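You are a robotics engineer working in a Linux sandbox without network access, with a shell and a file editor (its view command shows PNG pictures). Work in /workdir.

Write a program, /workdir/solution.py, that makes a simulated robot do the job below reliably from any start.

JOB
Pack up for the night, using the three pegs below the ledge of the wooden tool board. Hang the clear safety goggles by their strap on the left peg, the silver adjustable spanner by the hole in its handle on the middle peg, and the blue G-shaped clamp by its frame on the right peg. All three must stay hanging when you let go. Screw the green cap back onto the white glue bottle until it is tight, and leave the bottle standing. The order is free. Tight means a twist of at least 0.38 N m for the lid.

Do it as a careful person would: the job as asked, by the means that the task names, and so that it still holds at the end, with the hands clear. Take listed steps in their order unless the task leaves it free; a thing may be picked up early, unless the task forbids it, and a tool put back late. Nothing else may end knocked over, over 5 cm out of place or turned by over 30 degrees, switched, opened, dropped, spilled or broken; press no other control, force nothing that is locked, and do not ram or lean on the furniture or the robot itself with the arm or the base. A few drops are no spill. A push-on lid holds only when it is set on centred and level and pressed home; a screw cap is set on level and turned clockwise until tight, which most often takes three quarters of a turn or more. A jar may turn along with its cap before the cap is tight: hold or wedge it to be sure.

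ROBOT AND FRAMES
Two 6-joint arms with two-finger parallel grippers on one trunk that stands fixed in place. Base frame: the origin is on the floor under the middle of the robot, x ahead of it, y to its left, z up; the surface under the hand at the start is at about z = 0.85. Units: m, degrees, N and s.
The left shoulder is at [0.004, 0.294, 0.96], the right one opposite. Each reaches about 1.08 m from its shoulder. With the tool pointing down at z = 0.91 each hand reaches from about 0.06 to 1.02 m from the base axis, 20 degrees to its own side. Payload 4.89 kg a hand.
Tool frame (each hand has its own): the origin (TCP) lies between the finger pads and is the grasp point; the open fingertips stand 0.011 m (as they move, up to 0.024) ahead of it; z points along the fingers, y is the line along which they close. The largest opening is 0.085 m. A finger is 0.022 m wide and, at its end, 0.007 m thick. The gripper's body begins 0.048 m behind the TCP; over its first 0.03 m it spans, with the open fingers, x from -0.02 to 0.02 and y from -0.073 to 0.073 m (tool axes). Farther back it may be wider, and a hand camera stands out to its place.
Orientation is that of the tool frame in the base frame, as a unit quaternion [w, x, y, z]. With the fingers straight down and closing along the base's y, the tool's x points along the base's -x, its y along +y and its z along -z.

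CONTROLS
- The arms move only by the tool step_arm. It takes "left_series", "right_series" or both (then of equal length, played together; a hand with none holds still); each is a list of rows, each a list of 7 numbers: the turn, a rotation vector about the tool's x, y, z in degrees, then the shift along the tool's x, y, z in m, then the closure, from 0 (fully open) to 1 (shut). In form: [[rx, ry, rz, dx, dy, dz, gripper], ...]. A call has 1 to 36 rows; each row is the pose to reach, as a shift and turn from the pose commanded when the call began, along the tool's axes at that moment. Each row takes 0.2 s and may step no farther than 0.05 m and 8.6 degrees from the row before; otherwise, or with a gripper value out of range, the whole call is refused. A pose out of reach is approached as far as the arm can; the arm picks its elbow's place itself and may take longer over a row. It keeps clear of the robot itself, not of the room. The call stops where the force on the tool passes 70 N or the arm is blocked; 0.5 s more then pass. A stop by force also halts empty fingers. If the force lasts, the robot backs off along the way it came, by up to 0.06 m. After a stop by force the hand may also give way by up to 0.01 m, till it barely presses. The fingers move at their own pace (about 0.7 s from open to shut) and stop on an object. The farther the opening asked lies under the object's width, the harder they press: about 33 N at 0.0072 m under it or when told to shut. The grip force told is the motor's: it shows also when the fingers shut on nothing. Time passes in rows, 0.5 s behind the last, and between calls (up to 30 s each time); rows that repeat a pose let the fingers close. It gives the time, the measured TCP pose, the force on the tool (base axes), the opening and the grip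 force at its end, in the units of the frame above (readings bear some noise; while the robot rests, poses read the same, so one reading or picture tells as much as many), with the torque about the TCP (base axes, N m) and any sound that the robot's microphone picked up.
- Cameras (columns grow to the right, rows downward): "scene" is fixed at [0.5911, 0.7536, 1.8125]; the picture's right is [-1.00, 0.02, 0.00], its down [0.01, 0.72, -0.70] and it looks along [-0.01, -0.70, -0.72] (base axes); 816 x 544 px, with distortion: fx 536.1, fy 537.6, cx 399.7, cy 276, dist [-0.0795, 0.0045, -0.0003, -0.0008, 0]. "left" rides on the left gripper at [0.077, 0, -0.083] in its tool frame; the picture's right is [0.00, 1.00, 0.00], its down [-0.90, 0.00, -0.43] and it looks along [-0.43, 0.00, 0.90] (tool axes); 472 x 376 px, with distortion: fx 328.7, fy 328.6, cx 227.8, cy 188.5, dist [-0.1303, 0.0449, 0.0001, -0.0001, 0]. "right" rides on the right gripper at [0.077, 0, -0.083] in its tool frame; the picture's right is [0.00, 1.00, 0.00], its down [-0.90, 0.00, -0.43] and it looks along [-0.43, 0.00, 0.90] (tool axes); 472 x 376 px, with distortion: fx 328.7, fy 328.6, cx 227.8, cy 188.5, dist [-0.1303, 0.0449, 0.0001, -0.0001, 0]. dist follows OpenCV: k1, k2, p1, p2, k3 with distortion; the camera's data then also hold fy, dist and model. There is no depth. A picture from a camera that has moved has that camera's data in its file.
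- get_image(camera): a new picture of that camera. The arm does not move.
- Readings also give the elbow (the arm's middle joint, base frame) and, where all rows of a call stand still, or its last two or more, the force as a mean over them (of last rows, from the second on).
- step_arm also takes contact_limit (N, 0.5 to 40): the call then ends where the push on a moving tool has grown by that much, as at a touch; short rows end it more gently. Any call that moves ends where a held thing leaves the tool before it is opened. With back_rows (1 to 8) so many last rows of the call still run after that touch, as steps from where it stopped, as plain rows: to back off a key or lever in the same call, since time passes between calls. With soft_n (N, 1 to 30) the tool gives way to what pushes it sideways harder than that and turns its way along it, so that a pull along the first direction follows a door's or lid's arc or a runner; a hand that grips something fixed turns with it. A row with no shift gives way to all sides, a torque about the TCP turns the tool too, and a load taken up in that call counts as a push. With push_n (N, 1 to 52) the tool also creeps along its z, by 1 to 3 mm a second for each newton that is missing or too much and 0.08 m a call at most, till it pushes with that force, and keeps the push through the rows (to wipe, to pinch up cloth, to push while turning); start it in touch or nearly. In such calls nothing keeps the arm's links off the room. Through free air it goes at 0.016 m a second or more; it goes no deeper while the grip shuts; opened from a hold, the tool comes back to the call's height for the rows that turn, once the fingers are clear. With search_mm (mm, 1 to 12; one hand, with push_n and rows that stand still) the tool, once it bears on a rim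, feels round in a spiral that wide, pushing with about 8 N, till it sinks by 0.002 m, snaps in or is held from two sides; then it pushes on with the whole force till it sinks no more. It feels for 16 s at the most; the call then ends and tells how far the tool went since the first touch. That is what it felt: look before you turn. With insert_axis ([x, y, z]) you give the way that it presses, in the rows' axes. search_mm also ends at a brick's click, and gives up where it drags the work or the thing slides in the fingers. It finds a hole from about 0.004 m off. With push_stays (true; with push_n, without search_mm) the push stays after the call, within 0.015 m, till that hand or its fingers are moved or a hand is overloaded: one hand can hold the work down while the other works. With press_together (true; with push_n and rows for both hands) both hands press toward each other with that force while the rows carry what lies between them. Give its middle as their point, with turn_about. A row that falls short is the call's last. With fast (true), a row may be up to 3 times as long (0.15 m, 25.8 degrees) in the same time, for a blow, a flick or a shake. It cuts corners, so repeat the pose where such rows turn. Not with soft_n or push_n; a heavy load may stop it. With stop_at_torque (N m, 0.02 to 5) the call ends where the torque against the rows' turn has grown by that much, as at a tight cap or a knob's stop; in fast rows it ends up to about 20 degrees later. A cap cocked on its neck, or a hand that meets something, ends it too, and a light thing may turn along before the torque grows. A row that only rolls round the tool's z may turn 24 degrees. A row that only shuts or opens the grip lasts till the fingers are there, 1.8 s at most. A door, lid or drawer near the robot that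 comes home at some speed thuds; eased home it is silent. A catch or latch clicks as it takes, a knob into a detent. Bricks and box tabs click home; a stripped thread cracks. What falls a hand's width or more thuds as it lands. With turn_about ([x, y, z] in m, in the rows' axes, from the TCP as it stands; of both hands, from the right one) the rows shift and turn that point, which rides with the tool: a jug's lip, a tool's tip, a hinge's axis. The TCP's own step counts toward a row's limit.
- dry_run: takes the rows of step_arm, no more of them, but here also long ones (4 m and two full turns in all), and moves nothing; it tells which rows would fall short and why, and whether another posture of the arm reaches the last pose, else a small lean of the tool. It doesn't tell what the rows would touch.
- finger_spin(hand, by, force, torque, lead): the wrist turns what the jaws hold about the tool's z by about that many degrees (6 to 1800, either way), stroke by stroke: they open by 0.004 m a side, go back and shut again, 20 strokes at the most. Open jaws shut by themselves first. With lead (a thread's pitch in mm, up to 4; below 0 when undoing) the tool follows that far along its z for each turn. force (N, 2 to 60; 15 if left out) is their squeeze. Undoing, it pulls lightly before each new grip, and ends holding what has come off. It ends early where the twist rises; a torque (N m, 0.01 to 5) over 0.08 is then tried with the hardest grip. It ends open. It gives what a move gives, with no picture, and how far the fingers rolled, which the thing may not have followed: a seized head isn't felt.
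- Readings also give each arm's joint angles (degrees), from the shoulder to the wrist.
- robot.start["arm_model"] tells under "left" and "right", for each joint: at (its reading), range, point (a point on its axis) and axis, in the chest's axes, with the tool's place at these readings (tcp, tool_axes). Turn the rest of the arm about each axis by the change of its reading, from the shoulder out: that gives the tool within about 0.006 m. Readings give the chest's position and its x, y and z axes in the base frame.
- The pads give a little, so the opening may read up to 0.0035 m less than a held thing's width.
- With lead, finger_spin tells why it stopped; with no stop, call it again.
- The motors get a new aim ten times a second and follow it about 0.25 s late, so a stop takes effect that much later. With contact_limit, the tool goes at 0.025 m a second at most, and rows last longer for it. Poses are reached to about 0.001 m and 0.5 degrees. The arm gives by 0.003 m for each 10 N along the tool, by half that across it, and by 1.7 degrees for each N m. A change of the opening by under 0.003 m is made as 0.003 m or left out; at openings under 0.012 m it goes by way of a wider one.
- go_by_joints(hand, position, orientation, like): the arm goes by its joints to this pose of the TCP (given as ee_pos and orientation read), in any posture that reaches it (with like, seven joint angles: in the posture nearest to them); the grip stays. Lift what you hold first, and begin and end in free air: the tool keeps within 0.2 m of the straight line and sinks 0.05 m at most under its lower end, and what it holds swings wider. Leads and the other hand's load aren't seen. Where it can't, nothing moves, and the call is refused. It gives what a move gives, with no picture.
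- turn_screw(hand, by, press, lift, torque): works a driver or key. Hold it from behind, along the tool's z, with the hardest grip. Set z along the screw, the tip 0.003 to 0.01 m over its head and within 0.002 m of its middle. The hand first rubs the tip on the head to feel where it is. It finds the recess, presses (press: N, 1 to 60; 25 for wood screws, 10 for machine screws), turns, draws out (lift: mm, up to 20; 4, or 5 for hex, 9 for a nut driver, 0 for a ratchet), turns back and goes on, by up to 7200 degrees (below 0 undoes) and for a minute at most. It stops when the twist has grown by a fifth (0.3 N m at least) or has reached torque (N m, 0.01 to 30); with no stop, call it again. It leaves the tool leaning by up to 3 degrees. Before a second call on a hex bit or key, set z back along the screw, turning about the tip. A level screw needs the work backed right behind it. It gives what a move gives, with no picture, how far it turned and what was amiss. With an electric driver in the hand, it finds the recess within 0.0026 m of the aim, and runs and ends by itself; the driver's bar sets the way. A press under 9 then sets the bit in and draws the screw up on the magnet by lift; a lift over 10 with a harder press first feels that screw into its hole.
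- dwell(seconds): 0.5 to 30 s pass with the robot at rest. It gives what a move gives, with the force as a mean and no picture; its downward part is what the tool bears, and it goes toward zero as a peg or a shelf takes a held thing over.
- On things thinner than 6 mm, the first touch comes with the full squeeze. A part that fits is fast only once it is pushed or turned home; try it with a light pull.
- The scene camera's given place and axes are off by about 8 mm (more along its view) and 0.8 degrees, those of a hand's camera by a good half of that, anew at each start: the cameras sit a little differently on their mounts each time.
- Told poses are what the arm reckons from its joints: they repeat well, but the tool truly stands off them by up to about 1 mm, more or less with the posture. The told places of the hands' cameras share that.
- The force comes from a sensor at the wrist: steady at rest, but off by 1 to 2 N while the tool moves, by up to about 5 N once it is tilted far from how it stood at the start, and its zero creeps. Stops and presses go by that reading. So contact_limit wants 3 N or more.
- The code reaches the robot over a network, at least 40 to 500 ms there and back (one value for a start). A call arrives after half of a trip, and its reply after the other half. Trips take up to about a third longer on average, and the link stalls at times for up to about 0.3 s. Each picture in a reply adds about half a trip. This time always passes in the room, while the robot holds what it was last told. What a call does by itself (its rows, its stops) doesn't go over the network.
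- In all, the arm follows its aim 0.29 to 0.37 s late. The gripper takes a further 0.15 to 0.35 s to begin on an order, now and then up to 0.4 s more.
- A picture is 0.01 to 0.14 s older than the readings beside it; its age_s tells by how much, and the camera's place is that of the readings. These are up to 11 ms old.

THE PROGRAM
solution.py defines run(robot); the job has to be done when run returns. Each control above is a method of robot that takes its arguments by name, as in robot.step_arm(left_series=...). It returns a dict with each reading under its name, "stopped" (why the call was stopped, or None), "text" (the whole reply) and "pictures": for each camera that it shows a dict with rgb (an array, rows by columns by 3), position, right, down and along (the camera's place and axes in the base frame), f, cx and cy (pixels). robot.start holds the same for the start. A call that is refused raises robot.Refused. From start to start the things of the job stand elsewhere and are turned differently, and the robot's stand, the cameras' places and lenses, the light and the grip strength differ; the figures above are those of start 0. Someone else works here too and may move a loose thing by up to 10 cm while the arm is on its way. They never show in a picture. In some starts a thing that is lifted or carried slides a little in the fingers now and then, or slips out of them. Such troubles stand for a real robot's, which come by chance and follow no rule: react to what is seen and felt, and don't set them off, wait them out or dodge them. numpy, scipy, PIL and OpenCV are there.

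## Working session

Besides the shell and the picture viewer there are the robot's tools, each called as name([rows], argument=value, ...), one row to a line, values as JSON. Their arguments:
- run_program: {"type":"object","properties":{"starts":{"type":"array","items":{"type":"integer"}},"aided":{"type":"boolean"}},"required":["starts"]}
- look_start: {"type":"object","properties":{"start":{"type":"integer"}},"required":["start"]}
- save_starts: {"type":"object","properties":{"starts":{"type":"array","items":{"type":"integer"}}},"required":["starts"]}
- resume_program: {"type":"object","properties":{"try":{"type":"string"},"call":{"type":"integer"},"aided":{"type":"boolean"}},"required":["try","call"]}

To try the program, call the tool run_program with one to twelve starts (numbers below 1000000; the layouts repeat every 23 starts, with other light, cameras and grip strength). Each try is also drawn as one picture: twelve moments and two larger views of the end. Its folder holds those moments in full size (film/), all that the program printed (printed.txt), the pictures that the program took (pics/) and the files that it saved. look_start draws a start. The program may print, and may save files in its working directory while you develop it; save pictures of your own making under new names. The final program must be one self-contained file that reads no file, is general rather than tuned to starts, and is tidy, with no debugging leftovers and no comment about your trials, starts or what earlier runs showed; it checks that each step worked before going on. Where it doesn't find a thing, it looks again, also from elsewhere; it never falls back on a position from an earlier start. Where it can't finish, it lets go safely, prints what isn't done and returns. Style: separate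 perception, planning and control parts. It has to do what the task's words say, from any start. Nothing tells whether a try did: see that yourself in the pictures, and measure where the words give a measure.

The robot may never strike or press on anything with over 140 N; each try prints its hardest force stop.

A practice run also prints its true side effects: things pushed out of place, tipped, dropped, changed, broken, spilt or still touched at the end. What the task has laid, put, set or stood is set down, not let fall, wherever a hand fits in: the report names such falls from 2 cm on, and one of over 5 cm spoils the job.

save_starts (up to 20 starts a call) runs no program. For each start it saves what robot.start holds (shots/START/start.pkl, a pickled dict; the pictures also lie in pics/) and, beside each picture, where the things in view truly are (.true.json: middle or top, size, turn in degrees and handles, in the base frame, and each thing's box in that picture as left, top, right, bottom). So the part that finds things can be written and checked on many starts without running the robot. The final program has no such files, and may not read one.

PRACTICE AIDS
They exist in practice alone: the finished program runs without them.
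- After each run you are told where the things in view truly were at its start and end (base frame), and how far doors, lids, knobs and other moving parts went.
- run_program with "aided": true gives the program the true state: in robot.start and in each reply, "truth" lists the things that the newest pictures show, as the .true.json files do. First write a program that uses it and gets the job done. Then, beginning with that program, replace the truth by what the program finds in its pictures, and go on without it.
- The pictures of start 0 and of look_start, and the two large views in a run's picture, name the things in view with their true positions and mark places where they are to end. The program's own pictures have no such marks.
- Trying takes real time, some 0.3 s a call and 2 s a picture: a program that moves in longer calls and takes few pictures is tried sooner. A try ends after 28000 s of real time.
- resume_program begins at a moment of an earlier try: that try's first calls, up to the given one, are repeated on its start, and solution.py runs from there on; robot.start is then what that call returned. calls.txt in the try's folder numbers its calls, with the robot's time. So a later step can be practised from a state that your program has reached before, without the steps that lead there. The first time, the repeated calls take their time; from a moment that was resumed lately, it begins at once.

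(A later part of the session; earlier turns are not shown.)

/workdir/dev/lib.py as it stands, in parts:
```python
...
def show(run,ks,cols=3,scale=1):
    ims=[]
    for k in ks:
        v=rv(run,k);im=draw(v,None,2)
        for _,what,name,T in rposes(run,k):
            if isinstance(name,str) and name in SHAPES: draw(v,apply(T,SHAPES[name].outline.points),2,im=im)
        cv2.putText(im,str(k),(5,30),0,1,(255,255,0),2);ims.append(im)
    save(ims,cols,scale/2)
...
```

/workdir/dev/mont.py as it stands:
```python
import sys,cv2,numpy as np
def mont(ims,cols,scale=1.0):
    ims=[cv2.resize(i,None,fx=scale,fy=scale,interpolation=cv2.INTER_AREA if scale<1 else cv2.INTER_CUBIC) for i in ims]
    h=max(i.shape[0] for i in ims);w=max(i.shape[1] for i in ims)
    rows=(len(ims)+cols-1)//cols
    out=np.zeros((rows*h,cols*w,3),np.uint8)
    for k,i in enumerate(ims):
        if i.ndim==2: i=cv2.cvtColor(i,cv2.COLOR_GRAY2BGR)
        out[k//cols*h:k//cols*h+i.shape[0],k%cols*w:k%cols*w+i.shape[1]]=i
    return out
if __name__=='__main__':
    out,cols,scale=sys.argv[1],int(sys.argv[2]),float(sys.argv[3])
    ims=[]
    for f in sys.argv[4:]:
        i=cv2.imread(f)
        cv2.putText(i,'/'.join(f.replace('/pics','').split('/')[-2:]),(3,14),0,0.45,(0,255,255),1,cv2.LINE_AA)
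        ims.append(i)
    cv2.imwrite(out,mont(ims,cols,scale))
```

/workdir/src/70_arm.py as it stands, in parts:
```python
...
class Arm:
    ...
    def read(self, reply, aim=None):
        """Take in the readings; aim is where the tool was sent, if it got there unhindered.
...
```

```bash
cd /workdir && cat src/40_measure.py; cat dev/lib.py; grep -n "hang clamp\|SETBACK\|plan clamp" runs/031_start552/log.txt | head -20 | cut -c1-260
```

```text
# ======================================================================================
# Perception: measuring things that have been found
# ======================================================================================

def measure_on_bench(views, sighting):
    """The sighting made exact; its score is now the share of its outline that was seen."""
    shape = sighting.shape
    pivot = pose(p=sighting.middle)
    T, share = fit_outline(views, shape.cue, shape.outline, sighting.T,
                           [0.006, 0.006, 0, 0, 0, 0 if shape.round else 6], (12, 6, 3, 3), pivot)
    return Sighting(shape, T, share)


def locate(views, shape, bench_z, low, high):
    """The best sighting of a thing between two corners, scored by its look and by its outline."""
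    sightings = []
    for rough in search(views, shape, bench_z, low, high):
        exact = measure_on_bench(views, rough)
        sightings.append(replace(exact, score=rough.score + exact.score / 2))
    return max(sightings, key=lambda sighting: sighting.score)


def measure_in_hand(view, shape, grasp):
    """The tool's pose in the frame of the thing it holds, and the share of the outline seen.

    Between the pads a thing can slide along them, and swing about the line that they close along.
    """
    if shape.name == "spanner":
        # Its polished edges mirror whatever is round them; the hole is what can be trusted.
        outline, slack, reaches = HOLE, [0.004, 0.001, 0, 0, 3, 0], (6, 3, 2)
    else:
        outline, slack, reaches = shape.outline, [0.004, 0.001, 0.002, 0.5, 3, 1], (20, 10, 5, 3, 3)
    pads = view.tool @ pose(p=[0, 0, 0.018])
    slips = itertools.product(np.arange(-0.028, 0.0121, 0.004), (0, -12, 12, -24, 24))
    best = (grasp, 0)
    for slide, swing in sorted(slips, key=lambda slip: abs(slip[0]) + 0.001 * abs(slip[1])):
        slip = pads @ pose(rot(Y, swing), slide * X) @ inverse(pads)
        guess = slip @ view.tool @ inverse(grasp)
        T, share = fit_outline([view], shape.cue, outline, guess, slack, reaches, pads)
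        if share > best[1] and gap_between(T, guess)[1] < 12:
            best = inverse(T) @ view.tool, share
        if best[1] > 0.85:
            break
    return best


def spanner_unmoved(before, after, grasp):
    """Whether the held spanner looks the same in two views: a swing changes what it mirrors."""
    ring = [arc((0, 0), radius, -110, 110) for radius in np.arange(0.009, 0.015, 0.0005)]
    handle = 0.001 * np.array(list(itertools.product(range(-50, -12), range(-8, 9))))
    points = apply(inverse(grasp), level(np.concatenate([*ring, handle])))
    looks = [view.sample(view.image(lightness), apply(view.tool, points))
             for view in (before, after)]
    return np.corrcoef(looks)[0, 1] > 0.8


def measure_peg(views, peg):
    """A peg's pose from close by."""
    pixels = []
    for view in views:
        expected = view.project(peg[:3, 3])
        radius = PEG_RADIUS * view.K[0, 0] / view.depth(peg[:3, 3])
        dots = [d for d in grey_dots(view, radius) if np.linalg.norm(d - expected) < 2 * radius]
        pixels.append(dots[0] if dots else expected)
    start = pose(peg[:3, :3], triangulate(views, pixels)[0])
    T, share = fit_outline(views, coolness, PEG_TIP, start, [0.003] * 3 + [0] * 3, (6, 3, 2))
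    if share < 0.5:
        raise Setback("the peg's tip is not to be seen")
    return T


def measure_hanging(view, shape, T):
    """Where a thing hangs, or swings, that was let go at T; and the share of its outline seen."""
    fits = [fit_outline([view], shape.cue, shape.outline, T @ pose(rot(Z, swing)),
                        [0.002, 0.003, 0.006, 6, 6, 6], (16, 8, 4, 3, 3))
            for swing in (0, 8, -8, 16, -16)]
    return max(fits, key=lambda fit: fit[1])
import glob,pickle,sys,json,os,time
sys.path.insert(0,'/workdir/dev')
from mont import mont
for f in sorted(glob.glob('/workdir/src/[0-9]*.py')): exec(compile(open(f).read(),f,'exec'))
np.set_printoptions(precision=4,suppress=True,linewidth=200)
def load(path):
    r=pickle.load(open(path,'rb'));return View(list(r['pictures'].values())[0],r.get('mount',np.eye(4)))
SURV=[0,1,2,3,5,7,9,10,14,16,17,22]
def truth(s):
    out={}
    for c in ('scene','left','right'):
        for o in json.load(open(f'/workdir/shots/{s%23}/pics/000_{c}.true.json'))['things']: out[o['name']]=o
    return out
def save(ims,cols,scale=1,name='a'):
    cv2.imwrite(f'/workdir/v/{name}.png',mont([i[...,::-1] if i.ndim==3 else i for i in ims],cols,scale))
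CAL=pickle.load(open('/workdir/dev/calib006.pkl','rb'))
def sviews(s,kind='b',hands=HANDS):
    out=[]
    for h in hands:
        for f in sorted(glob.glob(f'/workdir/runs/006_start{s}/{h}_{kind}?.pkl')):
            v=load(f);v.mount=CAL[(s,h)][0];out.append(v)
    return out
def true_pose(t,name):
    if name=='cap':
        o=t.get('lid');return None if o is None or o['centre'][2]>0.87 else pose(p=[*o['centre'][:2],0.85])
    o=t[{'spanner':'adjustable spanner','clamp':'g clamp','goggles':'safety goggles','bottle':'glue bottle'}[name]]
    O=pose(rot(Z,o['yaw']),[*o['centre'][:2],0.85])
    return O@{'spanner':pose(rot(Z,180),[-0.093,0,0.005]),'clamp':pose(p=[0.0685,0.0105,0.01]),'goggles':pose(rot(Z,90),[0,0.07,0.01]),'bottle':np.eye(4)}[name]
def err(T,G):
    if G is None: return '-'
    D=inverse(G)@T;return '%5.1f %5.1f %5.1f %6.1f'%(*(D[:3,3]*1000),np.degrees(np.arctan2(D[1,0],D[0,0])))
def room_shift(s):
    st=pickle.load(open(f'/workdir/shots/{s%23}/start.pkl','rb'));t=truth(s)
    for n,y in (('left',.25),('middle',0),('right',-.25)):
        if n+' peg' in t:
            m=t[n+' peg'].get('top',t[n+' peg'].get('centre'));return round(m[0]-1.01,2),round(m[1]-y,2)
    if 'lid' in t and t['lid']['centre'][2]<0.87: return round(t['lid']['centre'][0]-0.33,2),round(t['lid']['centre'][1]+0.2,2)
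    return {4:(0,0)}.get(s%23,(0,0))
def rv(run,k):
    """recorded view k of a run"""
    f=sorted(glob.glob(f"/workdir/runs/{run}*/v{k:03d}.pkl"),key=len)[0];r=pickle.load(open(f,'rb'));p=dict(r['picture']);p['rgb']=cv2.imdecode(p['png'],1)
    v=View(p,r['mount']);v.hand=r['hand'];v.truth=r['truth'];v.gap=r['gap'];return v
def rposes(run,k=None):
    P=pickle.load(open(sorted(glob.glob(f"/workdir/runs/{run}*/poses.pkl"),key=len)[0],'rb'));return [p for p in P if k is None or p[0]==k]
def draw(v,pts=None,scale=2,col=(255,0,0),im=None):
    if im is None: im=cv2.resize(v.rgb,None,fx=scale,fy=scale,interpolation=cv2.INTER_CUBIC)
    if pts is not None:
        for p in v.project(np.atleast_2d(pts)):
            if np.abs(p).max()<3000: cv2.circle(im,tuple(np.int32(np.round((p+0.5)*scale-0.5))),1,col,-1)
    return im
def crop(v,im,pt,half,scale):
    c=np.int32((v.project(pt)+0.5)*scale);im=cv2.copyMakeBorder(im,half,half,half,half,cv2.BORDER_CONSTANT);c=np.clip(c,0,[im.shape[1]-2*half,im.shape[0]-2*half]);return im[c[1]:c[1]+2*half,c[0]:c[0]+2*half]
def show(run,ks,cols=3,scale=1):
    ims=[]
    for k in ks:
        v=rv(run,k);im=draw(v,None,2)
        for _,what,name,T in rposes(run,k):
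            if isinstance(name,str) and name in SHAPES: draw(v,apply(T,SHAPES[name].outline.points),2,im=im)
        cv2.putText(im,str(k),(5,30),0,1,(255,255,0),2);ims.append(im)
    save(ims,cols,scale/2)
TN={'spanner':'adjustable spanner','clamp':'g clamp','goggles':'safety goggles','bottle':'glue bottle','cap':'lid'}
def vtruth(v): return {o['name']:o for o in (v.truth or []) if not(o['name']=='lid' and o['centre'][0]>0.8)}
def notes(run,what,name):
    return [(k,T) for k,w,n,T in rposes(run) if w==what and isinstance(n,str) and n==name]
75:c129 t245 v43 plan clamp right 0.0155 True
83:c143 t270 v46 hang clamp right [-0.2094 -2.9951  7.9982] [  8.6574  55.0739  56.2834 199.335   99.021  172.3213]
84:c143 t270 v46 SETBACK a pose is out of the right arm's reach
85:c144 t272 v46 hang clamp right [-0.2094 -2.9951  7.9982] [  8.6574  55.0739  56.2834 199.335   99.021  172.3213]
86:c144 t272 v46 SETBACK a pose is out of the right arm's reach
87:c145 t273 v46 hang clamp right [-0.2094 -2.9951  7.9982] [  8.6574  55.0739  56.2834 199.335   99.021  172.3213]
88:c145 t273 v46 SETBACK a pose is out of the right arm's reach
89:c146 t275 v46 hang clamp right [-0.2094 -2.9951  7.9982] [  8.6574  55.0739  56.2834 199.335   99.021  172.3213]
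90:c146 t275 v46 SETBACK a pose is out of the right arm's reach
91:c147 t276 v46 hang clamp right [-0.2094 -2.9951  7.9982] [  8.6574  55.0739  56.2834 199.335   99.021  172.3213]
92:c147 t276 v46 SETBACK a pose is out of the right arm's reach
93:c148 t277 v46 hang clamp right [-0.2094 -2.9951  7.9982] [  8.6574  55.0739  56.2834 199.335   99.021  172.3213]
94:c148 t277 v46 SETBACK a pose is out of the right arm's reach
95:c149 t278 v46 hang clamp right [-0.2094 -2.9951  7.9982] [  8.6574  55.0739  56.2834 199.335   99.021  172.3213]
96:c149 t278 v46 SETBACK a pose is out of the right arm's reach
97:c150 t279 v46 hang clamp right [-0.2094 -2.9951  7.9982] [  8.6574  55.0739  56.2834 199.335   99.021  172.3213]
98:c150 t279 v46 SETBACK a pose is out of the right arm's reach
99:c151 t280 v46 hang clamp right [-0.2094 -2.9951  7.9982] [  8.6574  55.0739  56.2834 199.335   99.021  172.3213]
100:c151 t280 v46 SETBACK a pose is out of the right arm's reach
101:c152 t282 v46 hang clamp right [-0.2094 -2.9951  7.9982] [  8.6574  55.0739  56.2834 199.335   99.021  172.3213]
```

```bash
cd /workdir && sed -n 28,140p runs/031_start816/log.txt | cut -c1-200; cat runs/031_start816/printed.txt | head -30; ls runs/031_start816
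```

```text
c59 t134 v22    truth safety goggles [ 789.  267. 1172.  -90.   93.]
c61 t135 v23 inhand goggles 0.9333 [ 0.0008 -0.0007  0.0015] [-0.0369 -0.8008  0.0751] 0.0043 @[0.8171 0.2667 1.2402] 178.6
c62 t137 v23    truth safety goggles [ 909.  247. 1185.  -89.   93.]
c63 t137 v24 inhand goggles 0.9333 [ 0.0009 -0.0004  0.0014] [-0.0233 -1.1191  0.042 ] 0.0043 @[0.9354 0.2479 1.2521] -179.0
c64 t138 v24    truth safety goggles [ 920.  247. 1185.  -89.   92.]
c65 t145 v24    truth safety goggles [ 974.  247. 1180.  -89.   92.]
c66 t146 v24    truth safety goggles [ 974.  247. 1167.  -89.   92.]
c67 t150 v24    truth safety goggles [ 974.  246. 1154.  -89.   92.]
c67 t150 v24 lowered goggles [-0.0043 -0.0002 -0.0333]
c68 t152 v24    truth safety goggles [ 979.  250. 1153.  -89.   96.]
c69 t154 v24    truth safety goggles [ 989.  249. 1153.  -88.  103.]
c70 t156 v24    truth safety goggles [ 982.  248. 1153.  -89.   98.]
c74 t161 v25 hanging goggles 1.0000 [ 0.0008 -0.0022 -0.0173] @[0.9857 0.2453 1.2276] -176.0
c75 t167 v25 plan spanner right 0.0616 True
c78 t172 v26 still spanner 0.9479 0.0019 @[0.443  0.0853 0.8545] 87.6
c80 t174 v27 still spanner 0.8690 0.0013 @[0.4437 0.086  0.8545] 87.8
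c82 t176 v28 still spanner 0.8173 0.0007 @[0.4428 0.0862 0.8545] 88.6
c84 t181 v28 touch spanner True [ 0.0005 -0.0006  0.0009]
c86 t183 v28 took spanner 0.0215 27.5000
c87 t185 v28    truth adjustable spanner [440.  -7. 887. -92.   0.]
c88 t188 v28    truth adjustable spanner [ 440.   -6. 1171.  -91.    1.]
c88 t188 v28 hang spanner right [ 0. -0. 12.] [ 21.1702  62.9209  37.5958 185.1615 110.8017 169.8998]
c89 t192 v28    truth adjustable spanner [ 813.   -1. 1150.  -87.   90.]
c91 t193 v29 inhand spanner 1.0000 [ 0.0026 -0.0004  0.0002] [ 0.     -4.9648  0.    ] 0.0215 @[0.8131 0.0181 1.241 ] 91.4
c91 t193 v29 hang spanner right [ 0.  0. 17.] [ 21.1914  60.8242  38.0278 178.324  112.0373 166.7929]
c92 t196 v29    truth adjustable spanner [ 814.   -9. 1147.  -99.   87.]
c94 t197 v30 inhand spanner 1.0000 [ 0.0057 -0.      0.0001] [-0.     -2.8944 -0.    ] 0.0215 @[0.8159 0.0169 1.2368] 84.2
c95 t199 v30    truth adjustable spanner [ 932.   -1. 1141. -108.   84.]
c96 t199 v31 inhand spanner 1.0000 [ 0.0001 -0.0001 -0.    ] [0.     0.6467 0.    ] 0.0215 @[0.94   0.0262 1.2311] 72.1
c97 t200 v31    truth adjustable spanner [ 935.  -57. 1136.  -99.   87.]
c98 t200 v32 inhand spanner 1.0000 [ 0.0047 -0.      0.    ] [ 0.     -1.2588  0.    ] 0.0215 @[ 0.938  -0.0301  1.2271] 78.1
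c98 t200 v32 thread [0.0006 0.0001 0.0014]
c99 t204 v32    truth adjustable spanner [ 954.  -27. 1139. -103.   86.]
c100 t204 v33 miss [-0.0002  0.0005] 4
c101 t209 v33    truth adjustable spanner [ 969.  -28. 1139. -102.   86.]
c102 t209 v34 went 0.0035 0.0000 [ 0.0002 -0.     -0.0041]
c103 t210 v34    truth adjustable spanner [ 974.  -27. 1138. -102.   86.]
c103 t210 v34 graze 0.0211
c104 t212 v34    truth adjustable spanner [ 978.  -27. 1137. -104.   85.]
c104 t212 v34 graze 0.0170
c105 t214 v34    truth adjustable spanner [ 995.  -28. 1136. -102.   86.]
c106 t214 v35 went 0.0296 0.0090 [ 0.0003 -0.0002 -0.0296]
c107 t218 v35    truth adjustable spanner [ 953.  -28. 1140. -103.   86.]
c108 t221 v35    truth adjustable spanner [ 837.  -28. 1150. -103.   86.]
c109 t221 v36 inhand spanner 1.0000 [-0.0001  0.0001 -0.    ] [ 0.     -0.7364  0.    ] 0.0215 @[ 0.8415 -0.0008  1.241 ] 77.0
c110 t226 v36    truth adjustable spanner [ 440.   -7. 1170.  -91.    1.]
c112 t229 v36    truth adjustable spanner [442.  -8. 904. -91.   1.]
c113 t235 v36    truth adjustable spanner [441.  -7. 858. -91.   1.]
c116 t241 v36 SETBACK the spanner's hole did not go onto the peg
c118 t244 v36 plan spanner right 0.0620 True
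c121 t247 v37 still spanner 0.9384 0.0013 @[0.4439 0.0853 0.8557] 88.2
c123 t250 v38 still spanner 0.8483 0.0012 @[0.4446 0.0863 0.8557] 88.3
c125 t252 v39 still spanner 0.7885 0.0002 @[0.4443 0.0861 0.8557] 88.4
c127 t257 v39 touch spanner True [-0.0002 -0.     -0.0007]
c129 t259 v39 took spanner 0.0215 28.0000
c130 t261 v39    truth adjustable spanner [442.  -7. 887. -92.   0.]
c131 t264 v39    truth adjustable spanner [ 443.   -7. 1160.  -92.   21.]
c131 t264 v39 hang spanner right [ 0. -0. 12.] [ 21.1702  62.9209  37.5958 185.1615 110.8017 169.8998]
c132 t268 v39    truth adjustable spanner [ 823.   -1. 1149.  -36.  105.]
c134 t269 v40 inhand spanner 0.9722 [ 0.0066 -0.0006  0.0006] [  0.     -19.9659   0.    ] 0.0215 @[0.7963 0.017  1.2396] 143.8
c134 t269 v40 hang spanner right [0. 0. 0.] [  21.5815   58.9161   31.276   153.6348  109.2233 -170.6611]
c135 t278 v40    truth adjustable spanner [ 519. -402. 1209.  -14.   22.]
c136 t284 v40    truth adjustable spanner [ 812.  -70. 1245.  106.   77.]
c137 t286 v40    truth adjustable spanner [ 815.   19. 1145.  -48.   90.]
c138 t287 v40    truth adjustable spanner [ 816.   19. 1145. -161.   90.]
c139 t287 v41 inhand spanner 0.9722 [ 0.0033  0.0001 -0.    ] [ 0.     -2.1692 -0.    ] 0.0215 @[0.816  0.0179 1.2399] -2.5
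c140 t289 v41    truth adjustable spanner [ 935.   27. 1135. -176.   88.]
c141 t289 v42 inhand spanner 1.0000 [-0. -0. -0.] [ 0.     -0.0211 -0.    ] 0.0215 @[0.9393 0.0266 1.2296] -0.2
c142 t290 v42    truth adjustable spanner [ 935.  -28. 1132. -177.   88.]
c143 t290 v43 inhand spanner 1.0000 [ 0.0047  0.     -0.    ] [-0.      2.0352  0.    ] 0.0215 @[ 0.9394 -0.029   1.2261] -0.5
c143 t290 v43 thread [0.0007 0.0002 0.0012]
c144 t294 v43    truth adjustable spanner [ 959.    0. 1135.  -75.   90.]
c145 t294 v43    truth adjustable spanner [ 959.    0. 1135.  -72.   90.]
c145 t294 v44 miss [-0.0009  0.0002] 4
c146 t299 v44    truth adjustable spanner [ 974.    0. 1134.  -60.   90.]
c147 t299 v44    truth adjustable spanner [ 974.    0. 1134.  -64.   90.]
c147 t299 v45 went 0.0036 0.0000 [-0.0005 -0.0001 -0.0041]
c148 t302 v45    truth adjustable spanner [1001.    0. 1132.    6.   91.]
c149 t302 v46 went 0.0295 0.0090 [ 0.0003 -0.0005 -0.0307]
c150 t306 v46    truth adjustable spanner [ 959.    1. 1135.    5.   91.]
c151 t309 v46    truth adjustable spanner [ 841.   -1. 1146.    5.   91.]
c152 t309 v47 inhand spanner 1.0000 [ 0.0003  0.     -0.    ] [-0.      0.7592  0.    ] 0.0215 @[ 0.8411 -0.0013  1.2402] -2.2
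c153 t316 v47    truth adjustable spanner [ 661.   66. 1109.    3.   44.]
c154 t320 v47    truth adjustable spanner [ 443.    2. 1141.  -92.   45.]
c156 t323 v47    truth adjustable spanner [441.  -7. 889. -92.  18.]
c157 t329 v47    truth adjustable spanner [442.  -6. 858. -92.   1.]
c160 t335 v47 SETBACK the spanner's hole did not go onto the peg
c162 t338 v47 plan spanner right 0.0618 True
c165 t340 v48 still spanner 0.9573 0.0005 @[0.4453 0.0859 0.8551] 88.0
c167 t343 v49 still spanner 0.8403 0.0015 @[0.4464 0.0868 0.8551] 88.0
c169 t345 v50 still spanner 0.8654 0.0004 @[0.4455 0.0869 0.8551] 88.7
c171 t349 v50 touch spanner True [0.0001 0.0001 0.0003]
c173 t352 v50 took spanner 0.0215 27.7000
c174 t354 v50    truth adjustable spanner [444.  -6. 887. -91.   0.]
c175 t357 v50    truth adjustable spanner [ 445.   -6. 1160.  -91.   20.]
c175 t357 v50 hang spanner right [ 0. -0. 12.] [ 21.1702  62.9209  37.5958 185.1615 110.8017 169.8998]
c176 t361 v50    truth adjustable spanner [ 823.   -1. 1150.  -37.  104.]
c178 t362 v51 inhand spanner 0.9722 [ 0.0063 -0.0005  0.0006] [  0.    -18.948  -0.   ] 0.0215 @[0.7975 0.0183 1.24  ] 140.8
c178 t362 v51 hang spanner right [0. 0. 0.] [  21.6228   58.9395   31.9532  155.3939  109.4228 -170.9943]
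c179 t371 v51    truth adjustable spanner [ 519. -401. 1211.  -13.   19.]
c180 t377 v51    truth adjustable spanner [ 812.  -70. 1244.  112.   74.]
c181 t379 v51    truth adjustable spanner [ 812.   19. 1147.  179.   86.]
c182 t380 v51    truth adjustable spanner [ 814.   18. 1146. -174.   86.]
c183 t380 v52 inhand spanner 1.0000 [-0.0003  0.0001 -0.    ] [ 0.     -1.6441 -0.    ] 0.0215 @[0.8187 0.0187 1.2418] 3.3
c184 t382 v52    truth adjustable spanner [ 931.   27. 1135. -179.   84.]
c185 t382 v53 inhand spanner 0.9444 [ 0.0001 -0.     -0.    ] [-0.      0.5416  0.    ] 0.0215 @[0.9398 0.026  1.2297] -0.8
c186 t384 v53    truth adjustable spanner [ 932.  -29. 1136. -179.   84.]
c187 t384 v54 inhand spanner 0.9722 [ 0. -0. -0.] [ 0.      0.0742 -0.    ] 0.0215 @[ 0.9398 -0.0293  1.2309] -0.9
c187 t384 v54 thread [0.0003 0.0001 0.0019]
c188 t388 v54    truth adjustable spanner [ 951.   -1. 1136. -178.   85.]
c189 t388 v55 miss [-0.     -0.0005] 4
c190 t392 v55    truth adjustable spanner [ 967.    0. 1135. -177.   86.]
c191 t392 v56 went 0.0037 0.0000 [-0.      0.     -0.0036]
Setback: the spanner's hole did not go onto the peg.
Setback: the spanner's hole did not go onto the peg.
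Setback: the spanner's hole did not go onto the peg.
Setback: the spanner's hole did not go onto the peg.
Setback: the spanner's hole did not go onto the peg.
Setback: the cap slipped out of the fingers.
Done.
calls.txt
film
film.png
log.txt
pics
poses.pkl
printed.txt
solution.py
v001.pkl
v002.pkl
v003.pkl
v004.pkl
v005.pkl
v006.pkl
v007.pkl
v008.pkl
v009.pkl
v010.pkl
v011.pkl
v012.pkl
v013.pkl
v014.pkl
v015.pkl
v016.pkl
v017.pkl
v018.pkl
v019.pkl
v020.pkl
v021.pkl
v022.pkl
v023.pkl
v024.pkl
v025.pkl
v026.pkl
v027.pkl
v028.pkl
v029.pkl
v030.pkl
v031.pkl
v032.pkl
v033.pkl
v034.pkl
v035.pkl
v036.pkl
v037.pkl
v038.pkl
v039.pkl
v040.pkl
v041.pkl
v042.pkl
v043.pkl
v044.pkl
v045.pkl
v046.pkl
v047.pkl
v048.pkl
v049.pkl
v050.pkl
v051.pkl
v052.pkl
v053.pkl
v054.pkl
v055.pkl
v056.pkl
v057.pkl
v058.pkl
v059.pkl
v060.pkl
v061.pkl
v062.pkl
v063.pkl
v064.pkl
v065.pkl
v066.pkl
v067.pkl
v068.pkl
v069.pkl
v070.pkl
v071.pkl
v072.pkl
v073.pkl
v074.pkl
v075.pkl
v076.pkl
v077.pkl
v078.pkl
v079.pkl
v080.pkl
v081.pkl
v082.pkl
v083.pkl
v084.pkl
v085.pkl
v086.pkl
v087.pkl
v088.pkl
v089.pkl
v090.pkl
v091.pkl
v092.pkl
v093.pkl
v094.pkl
v095.pkl
v096.pkl
v097.pkl
v098.pkl
v099.pkl
v100.pkl
v101.pkl
v102.pkl
v103.pkl
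v104.pkl
v105.pkl
v106.pkl
v107.pkl
v108.pkl
v109.pkl
v110.pkl
v111.pkl
v112.pkl
v113.pkl
v114.pkl
v115.pkl
v116.pkl
v117.pkl
v118.pkl
```

```bash
cd /workdir && sed -n 140,260p runs/031_start816/log.txt | cut -c1-160 | grep -v "still\|touch\|plan" ; python3 -c "
exec(open('dev/lib.py').read())
show('031_start816',[33,34,35,44,45,46,55,56,57],3,1)"
```

```text
c191 t392 v56 went 0.0037 0.0000 [-0.      0.     -0.0036]
c192 t395 v56    truth adjustable spanner [ 993.    0. 1132. -178.   86.]
c193 t395 v57 went 0.0295 0.0090 [-0.0005  0.0001 -0.0299]
c194 t399 v57    truth adjustable spanner [ 953.   -1. 1136. -177.   86.]
c195 t402 v57    truth adjustable spanner [ 838.   -1. 1146. -177.   86.]
c196 t402 v58 inhand spanner 0.9722 [ 0.0002  0.0001 -0.    ] [ 0.   -1.24 -0.  ] 0.0215 @[ 0.8431 -0.0013  1.2417] -0.6
c197 t408 v58    truth adjustable spanner [ 663.   69. 1133.   13.   13.]
c198 t412 v58    truth adjustable spanner [ 444.   -8. 1170.  -91.    1.]
c200 t416 v58    truth adjustable spanner [443.  -9. 893. -91.  21.]
c201 t422 v58    truth adjustable spanner [444.  -8. 858. -91.   1.]
c204 t428 v58 SETBACK the spanner's hole did not go onto the peg
c217 t446 v61 took spanner 0.0215 28.0000
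c218 t448 v61    truth adjustable spanner [445.  -8. 887. -92.   1.]
c219 t451 v61    truth adjustable spanner [ 446.   -8. 1171.  -92.    1.]
c219 t451 v61 hang spanner right [ 0. -0. 12.] [ 21.1702  62.9209  37.5958 185.1615 110.8017 169.8998]
c220 t455 v61    truth adjustable spanner [ 813.   -1. 1150.  -92.   89.]
c222 t456 v62 inhand spanner 0.9444 [ 0.0014 -0.0005  0.    ] [ 0.     -5.0938 -0.    ] 0.0215 @[0.8142 0.0174 1.2424] 90.9
c222 t456 v62 hang spanner right [ 0.  0. 17.] [ 21.1853  60.7581  38.2514 178.3466 112.0607 166.8426]
c223 t458 v62    truth adjustable spanner [ 810.   -7. 1151. -108.   84.]
c225 t459 v63 inhand spanner 1.0000 [-0.     -0.0001 -0.    ] [ 0.     -0.8131  0.    ] 0.0215 @[0.8185 0.0197 1.2418] 76.9
c226 t461 v63    truth adjustable spanner [ 930.    0. 1138. -108.   84.]
c227 t461 v64 inhand spanner 1.0000 [ 0.003   0.0001 -0.    ] [ 0.     -0.7079  0.    ] 0.0215 @[0.938  0.0264 1.2278] 75.9
c228 t463 v64    truth adjustable spanner [ 931.  -55. 1141. -110.   83.]
c229 t463 v65 inhand spanner 1.0000 [ 0.  0. -0.] [-0.     -0.3546 -0.    ] 0.0215 @[ 0.9399 -0.0286  1.2318] 75.2
c229 t463 v65 thread [-0.0005  0.0008  0.0015]
c230 t466 v65    truth adjustable spanner [ 948.  -26. 1140. -111.   83.]
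c231 t466 v66 miss [-0.0005  0.0004] 4
c232 t470 v66    truth adjustable spanner [ 967.  -27. 1138. -103.   86.]
c233 t470 v67 went 0.0034 0.0000 [ 0.0015  0.0001 -0.003 ]
c234 t471 v67    truth adjustable spanner [ 970.  -27. 1138. -104.   85.]
c234 t471 v67 graze 0.0238
c235 t473 v67 graze 0.0223
c236 t474 v67    truth adjustable spanner [ 973.  -27. 1138. -104.   85.]
c236 t474 v67 graze 0.0208
c237 t474 v68 went 0.0093 0.0000 [ 0.0013  0.     -0.0093]
c238 t476 v68    truth adjustable spanner [ 950.  -28. 1137. -109.   84.]
c239 t480 v68    truth adjustable spanner [ 838.  -28. 1147. -109.   84.]
c240 t480 v69 inhand spanner 1.0000 [ 0.0016  0.0001 -0.    ] [ 0.    0.87 -0.  ] 0.0215 @[ 0.846  -0.0011  1.2372] 70.4
c241 t484 v69    truth adjustable spanner [ 446.   -8. 1169.  -91.    1.]
c243 t488 v69    truth adjustable spanner [444. -10. 904. -91.   1.]
c244 t494 v69    truth adjustable spanner [445.  -9. 858. -92.   1.]
c247 t500 v69 SETBACK the spanner's hole did not go onto the peg
c260 t517 v72 took spanner 0.0215 27.5000
c261 t519 v72    truth adjustable spanner [447.  -9. 888. -92.   0.]
c262 t522 v72    truth adjustable spanner [ 449.  -10. 1170.  -91.    3.]
c262 t522 v72 hang spanner right [ 0. -0. 12.] [ 21.1702  62.9209  37.5958 185.1615 110.8017 169.8998]
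c263 t526 v72    truth adjustable spanner [ 826.   -1. 1149.  -26.  111.]
c265 t527 v72    truth adjustable spanner [ 826.    0. 1152.  -25.  112.]
c265 t527 v73 inhand spanner 0.9722 [ 0.0079 -0.0006  0.0018] [ -0.     -24.9865   0.    ] 0.0215 @[0.7904 0.0161 1.2384] 152.1
c265 t527 v73 hang spanner right [0. 0. 0.] [  21.2996   59.648    26.2873  144.2073  108.0952 -169.1357]
c266 t536 v73    truth adjustable spanner [ 522. -400. 1206.  -12.   26.]
c267 t542 v73    truth adjustable spanner [ 813.  -86. 1242.   86.   83.]
c268 t544 v73    truth adjustable spanner [ 819.   19. 1145.    1.   95.]
c269 t545 v73    truth adjustable spanner [ 821.   19. 1144.   -5.   96.]
c270 t545 v74 inhand spanner 0.8333 [ 0.0063  0.0002 -0.0001] [-0.     -3.3956  0.    ] 0.0215 @[0.8139 0.0187 1.2363] 5.3
c271 t549 v74    truth adjustable spanner [ 941.   27. 1138.  -11.   93.]
c272 t549 v75 inhand spanner 0.6944 [ 0.0028 -0.0005 -0.0003] [ 0.      4.9543 -0.    ] 0.0215 @[0.9418 0.027  1.2263] 1.0
c273 t552 v75    truth adjustable spanner [ 946.  -28. 1144.   -4.   97.]
c274 t552 v76 inhand spanner 0.7222 [-0.002   0.0003 -0.0002] [-0.     -3.6047  0.    ] 0.0215 @[ 0.9371 -0.0282  1.2344] 9.0
c274 t552 v76 thread [0.0002 0.0003 0.0008]
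c275 t559 v76    truth adjustable spanner [ 961.    0. 1139.   -6.   94.]
c276 t559 v77 miss [0.0004 0.0001] 4
c277 t563 v77    truth adjustable spanner [ 980.    0. 1138.   -1.  102.]
c278 t563 v78 went 0.0036 0.0090 [ 0.0008  0.0001 -0.0028]
c279 t565 v78    truth adjustable spanner [ 966.    0. 1139.   -1.  102.]
c280 t568 v78    truth adjustable spanner [ 847.   -1. 1149.   -1.  102.]
c281 t568 v79 inhand spanner 0.7500 [ 0.0014  0.0001 -0.0002] [ -0.     -10.6224   0.    ] 0.0215 @[ 0.8293 -0.0014  1.2419] -179.5
c282 t576 v79    truth adjustable spanner [ 644.   60. 1104.   -6.   39.]
c283 t580 v79    truth adjustable spanner [ 449.   -8. 1159.  -91.   18.]
c285 t584 v79    truth adjustable spanner [446.  -8. 891. -92.  19.]
c286 t590 v79    truth adjustable spanner [447.  -8. 858. -92.   1.]
c289 t596 v79 SETBACK the spanner's hole did not go onto the peg
c302 t613 v82 took spanner 0.0215 27.5000
c303 t615 v82    truth adjustable spanner [449.  -9. 887. -91.   0.]
c304 t618 v82    truth adjustable spanner [ 449.   -9. 1171.  -91.    1.]
c304 t618 v82 hang spanner right [ 0. -0. 12.] [ 21.1702  62.9209  37.5958 185.1615 110.8017 169.8998]
c305 t622 v82    truth adjustable spanner [ 813.    0. 1146.  -96.   88.]
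c307 t624 v83 inhand spanner 1.0000 [ 0.0047 -0.0004  0.    ] [-0.     -4.5147 -0.    ] 0.0215 @[0.815  0.0181 1.2376] 87.7
c307 t624 v83 hang spanner right [ 0.  0. 17.] [ 21.2047  60.9502  37.7659 178.6597 111.9469 166.6186]
c308 t625 v83    truth adjustable spanner [ 811.   -8. 1152. -107.   84.]
c310 t626 v84 inhand spanner 1.0000 [ 0.0001  0.     -0.    ] [ 0.     -1.1048 -0.    ] 0.0215 @[0.8187 0.0199 1.2412] 76.8
c311 t628 v84    truth adjustable spanner [ 930.    0. 1140. -112.   83.]
c312 t628 v85 inhand spanner 1.0000 [-0.     -0.0001 -0.    ] [ 0.      0.2582 -0.    ] 0.0215 @[0.9396 0.0263 1.23  ] 73.5
c313 t629 v85    truth adjustable spanner [ 931.  -55. 1140. -111.   83.]
c314 t629 v86 inhand spanner 1.0000 [ 0.      0.0001 -0.    ] [-0.      0.0325 -0.    ] 0.0215 @[ 0.9405 -0.0289  1.2304] 73.9
c314 t629 v86 thread [ 0.0001 -0.0003  0.0016]
c315 t633 v86    truth adjustable spanner [ 949.  -28. 1140. -111.   83.]
c316 t633 v87 miss [-0.0006  0.0003] 4
c317 t637 v87    truth adjustable spanner [ 965.  -28. 1140. -111.   83.]
c318 t637 v88 went 0.0036 0.0000 [ 0.0001  0.0004 -0.0047]
c319 t640 v88    truth adjustable spanner [ 990.  -28. 1137. -110.   83.]
c320 t640 v89 went 0.0295 0.0000 [-0.0001 -0.0002 -0.0301]
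c321 t642 v89 lowered spanner [ 0.0009 -0.0002 -0.0306]
c322 t643 v89    truth adjustable spanner [ 994.  -22. 1134. -108.   84.]
c323 t644 v89    truth adjustable spanner [1001.   -1. 1131. -108.   90.]
c324 t647 v89    truth adjustable spanner [1005.    9. 1132.   71.   92.]
c325 t649 v89    truth adjustable spanner [ 999.   -3. 1132. -133.   88.]
c326 t650 v89    truth adjustable spanner [1000.   -1. 1131. -142.   89.]
c327 t652 v89    truth adjustable spanner [ 999.   -3. 1132. -135.   88.]
c328 t652 v89    truth adjustable spanner [1000.   -1. 1131. -141.   89.]
c328 t652 v90 hanging spanner 0.8116 [ 0.0001 -0.0007 -0.0372] @[ 1.0063 -0.0011  1.2251] 14.1
c329 t659 v90    truth adjustable spanner [1001.    0. 1131. -164.   89.]
```

View /workdir/v/a.png

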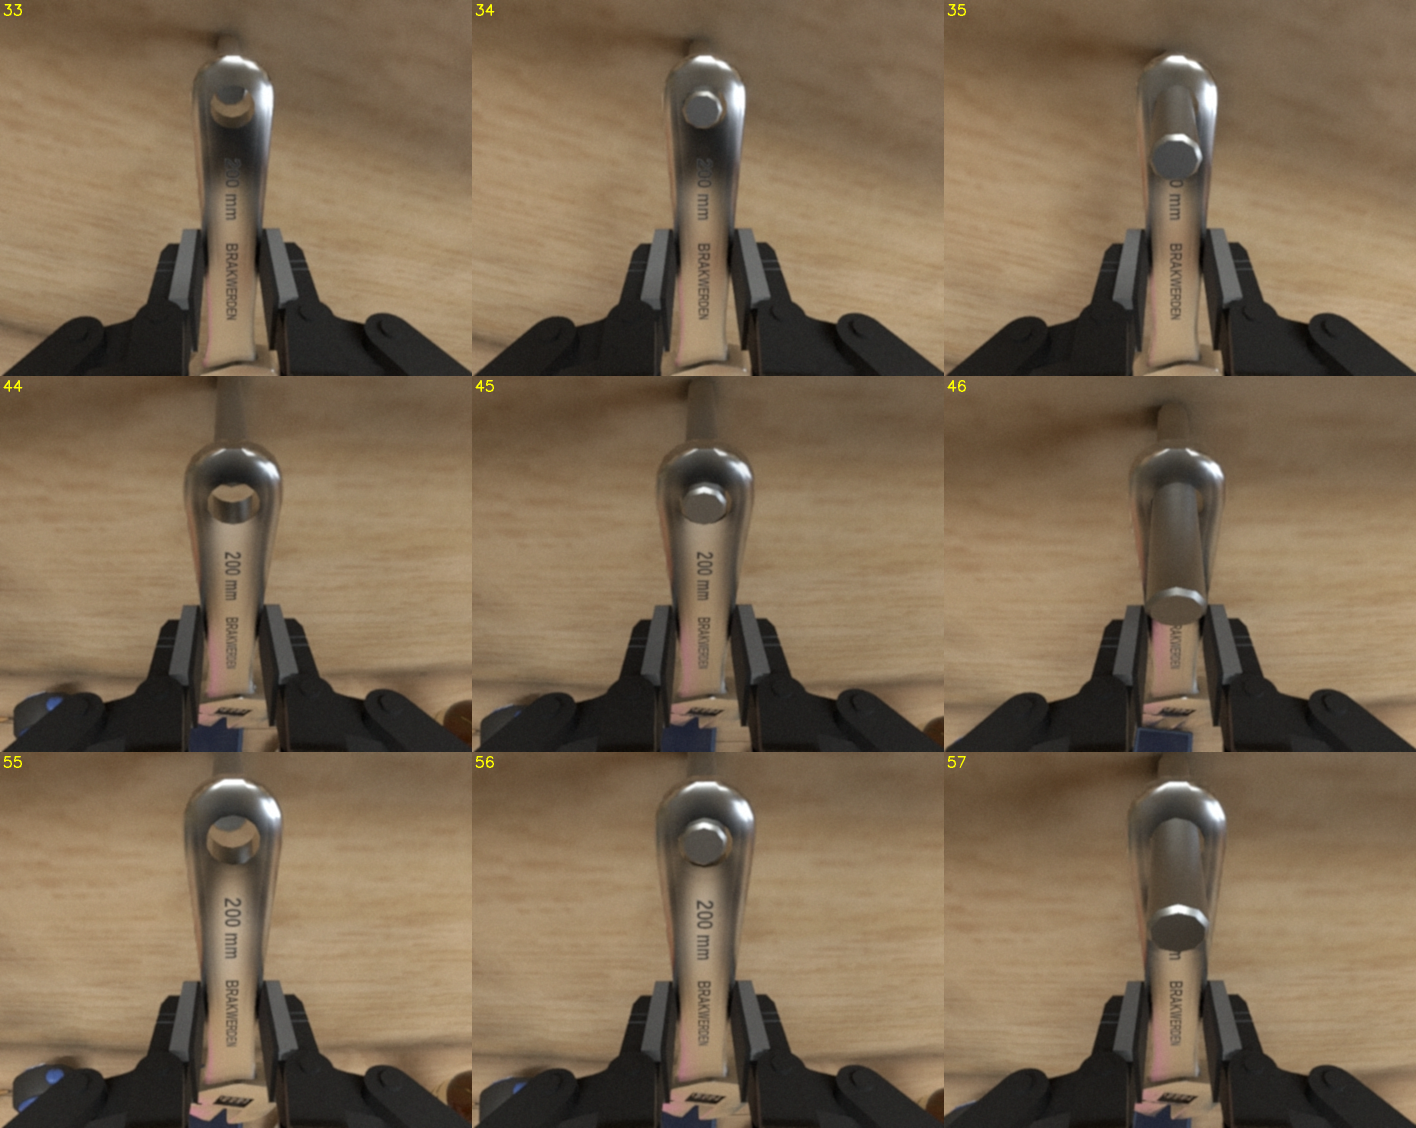

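```bash
cd /workdir && cat dev/thread.py; ls dev; cat src/20_camera.py | sed -n 1,129p
```

```text
import glob,re,numpy as np
def nums(s): return [float(x) for x in re.findall(r'-?\d+\.?\d*(?:e-?\d+)?',s)]
for d in sorted(glob.glob('/workdir/runs/'+__import__('sys').argv[1]+'*')):
    out=[]
    for l in open(d+'/log.txt'):
        w=l.split();k=w[3];n=nums(' '.join(w[4:]))
        if k=='hang' and w[4]=='spanner': out.append(f'\n   {w[5][0]} r{n[2]:.0f} el{n[5]:.0f} w{n[7]:.0f}')
        if k=='miss': out.append(f'm({n[0]*1e3:.1f},{n[1]*1e3:.1f})')
        if k=='went': out.append(f'W({n[2]*1e3:.1f},{n[3]*1e3:.1f})'+('X' if n[1]>0.0008 else '') if len(n)>3 else 'w')
        if k=='graze': out.append('gz')
    if out: print(d.split('/')[-1],' '.join(out).replace('\n  ','',1))
arm0.py
base.py
build.sh
calib006.pkl
ctl.py
e.py
e1.py
e2.py
e3.py
e4.py
e5.py
e6.py
e7.py
ed.py
eval_still.py
expo.py
fault.py
faults.txt
lib.py
mkfault.py
mont.py
mounts.py
mounts0.py
plan_test.py
recorder.py
show.py
summ.py
t.py
t1.py
t2.py
t3.py
t4.py
t5.py
t6.py
t7.py
t8.py
t9.py
tab.py
thread.py
vis0.py


# ======================================================================================
# Perception: cameras
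# ======================================================================================

# Where a hand's camera is meant to sit on its gripper; each real one sits a little off.
CAMERA_ON_TOOL = frame([-0.43, 0, 0.903], Y, [0.077, 0, -0.083])
FINGER_ROW = 245                # the hand's own fingers fill the picture below this row


class View:
    """One picture of a hand's camera, with the place it was taken from."""

    def __init__(self, picture, mount):
        self.rgb = picture["rgb"]
        self.K = np.array([[picture["f"], 0, picture["cx"]],
                           [0, picture["fy"], picture["cy"]], [0, 0, 1.0]])
        self.dist = np.array(picture["dist"], float)
        self.told = frame(picture["along"], picture["right"], picture["position"])
        self.tool = self.told @ inverse(CAMERA_ON_TOOL)
        self.mount = mount
        self.images = {}
        self.burnt_out = cv2.erode(np.float32(self.rgb.min(-1) > 243), np.ones((5, 5)))

    def image(self, cue):
        if cue not in self.images:
            self.images[cue] = cue(self)
        return self.images[cue]

    @property
    def T(self):
        return self.told @ self.mount

    def normalised(self, pixels):
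        pixels = np.asarray(pixels, float).reshape(-1, 1, 2)
        flat = cv2.undistortPointsIter(pixels, self.K, self.dist, None, None, (3, 20, 1e-6))
        return np.c_[flat.reshape(-1, 2), np.ones(len(pixels))]

    def rays(self, pixels):
        rays = self.normalised(pixels) @ self.T[:3, :3].T
        return rays / np.linalg.norm(rays, axis=1, keepdims=True)

    def depth(self, points):
        return (np.asarray(points) - self.T[:3, 3]) @ self.T[:3, 2]

    def project(self, points):
        """The pixels of points; those behind or far beside the camera land off the picture."""
        local = apply(inverse(self.T), points)
        flat = local[..., :2] / np.maximum(local[..., 2:], 1e-4)
        r2 = np.minimum((flat * flat).sum(-1, keepdims=True), 2.0)
        bend = 1 + r2 * (self.dist[0] + r2 * (self.dist[1] + r2 * self.dist[4]))
        return flat * bend * np.diag(self.K)[:2] + self.K[:2, 2]

    def shows(self, points):
        """Which of the points lie in a part of the picture that can tell something."""
        pixels = self.project(points)
        inside = ((pixels > 2) & (pixels < [self.rgb.shape[1] - 3, FINGER_ROW])).all(-1)
        return inside & (self.sample(self.burnt_out, points) < 0.5)

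    def sample(self, image, points):
        """The values of an image of this view where it shows the points."""
        pixels = self.project(points).astype(np.float32)
        grid = pixels.reshape(-1, pixels.shape[-2], 2)
        values = cv2.remap(image, grid, None, cv2.INTER_LINEAR, borderMode=cv2.BORDER_REPLICATE)
        return values.reshape(pixels.shape[:-1] + image.shape[2:])


def triangulate(views, pixels):
    """The point seen at the pixels, and its worst miss in pixels."""
    A, b = np.zeros((3, 3)), np.zeros(3)
    for view, pixel in zip(views, pixels):
        ray = view.rays(pixel)[0]
        across = np.eye(3) - np.outer(ray, ray)
        A, b = A + across, b + across @ view.T[:3, 3]
    point = np.linalg.lstsq(A, b, rcond=None)[0]
    return point, max(np.linalg.norm(v.project(point) - p) for v, p in zip(views, pixels))


def match_features(views):
    """The marks that two views share: for each, the two views' indices and its directions there."""
    sift = cv2.SIFT_create(2000, contrastThreshold=0.01, enable_precise_upscale=True)
    found = []
    for view in views:
        points, codes = sift.detectAndCompute(cv2.cvtColor(view.rgb, cv2.COLOR_RGB2GRAY), None)
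        directions = view.normalised([p.pt for p in points])
        found.append((directions / np.linalg.norm(directions, axis=1, keepdims=True), codes))
    indices, directions = [], []
    for i, j in itertools.combinations(range(len(views)), 2):
        for best, second in cv2.BFMatcher().knnMatch(found[i][1], found[j][1], k=2):
            if best.distance < 0.8 * second.distance:
                indices.append((i, j))
                directions.append((found[i][0][best.queryIdx], found[j][0][best.trainIdx]))
    return np.array(indices), np.array(directions)


def calibrate(views, bench_guess):
    """How the camera truly sits on its mount, and the heights of the marks it sees on the bench.

    The two rays to a mark have to meet; for the marks on the bench, all at one height.
    """
    indices, directions = match_features(views)
    told = np.array([view.told for view in views])

    def meeting(v, used):
        """By how much the rays to each mark miss, at what height, and the sine of their angle."""
        cameras = (told @ small_pose(v))[indices[used]]
        first, second = np.einsum("nkij,nkj->kni", cameras[..., :3, :3], directions[used])
        base, across = cameras[:, 1, :3, 3] - cameras[:, 0, :3, 3], np.cross(first, second)
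        sine = np.linalg.norm(across, axis=1)
        reach = (np.cross(base, second) * across).sum(1) / sine ** 2
        return (base * across).sum(1) / sine, cameras[:, 0, 2, 3] + reach * first[:, 2], sine

    def misses(v, used, on_bench):
        miss, height, sine = meeting(v, used)
        return np.r_[miss, (sine * (height - v[6]))[on_bench[used]], 0.05 * v[:6]]

    v, everything = np.r_[np.zeros(6), bench_guess], np.ones(len(indices), bool)
    for limit in (0.03, 0.01, 0.004, 0.002, 0.0015):
        miss, height, _ = meeting(v, everything)
        used = (np.abs(miss) < limit) & (np.abs(height - bench_guess) < 0.2)
        near = height[used & (np.abs(height - bench_guess) < 0.012)]
        v[6] = max(near, key=lambda z: (np.abs(near - z) < 0.002).sum(), default=bench_guess)
        on_bench = used & (np.abs(height - v[6]) < 0.003) & (limit < 0.003)
        v = optimize.least_squares(misses, v, loss="cauchy", f_scale=limit / 4, x_scale=0.005,
                                   args=(used, on_bench)).x
    if used.sum() < 60:
        raise Setback("too few marks on the bench to calibrate the camera")
    return small_pose(v), meeting(v, on_bench)[1]
```

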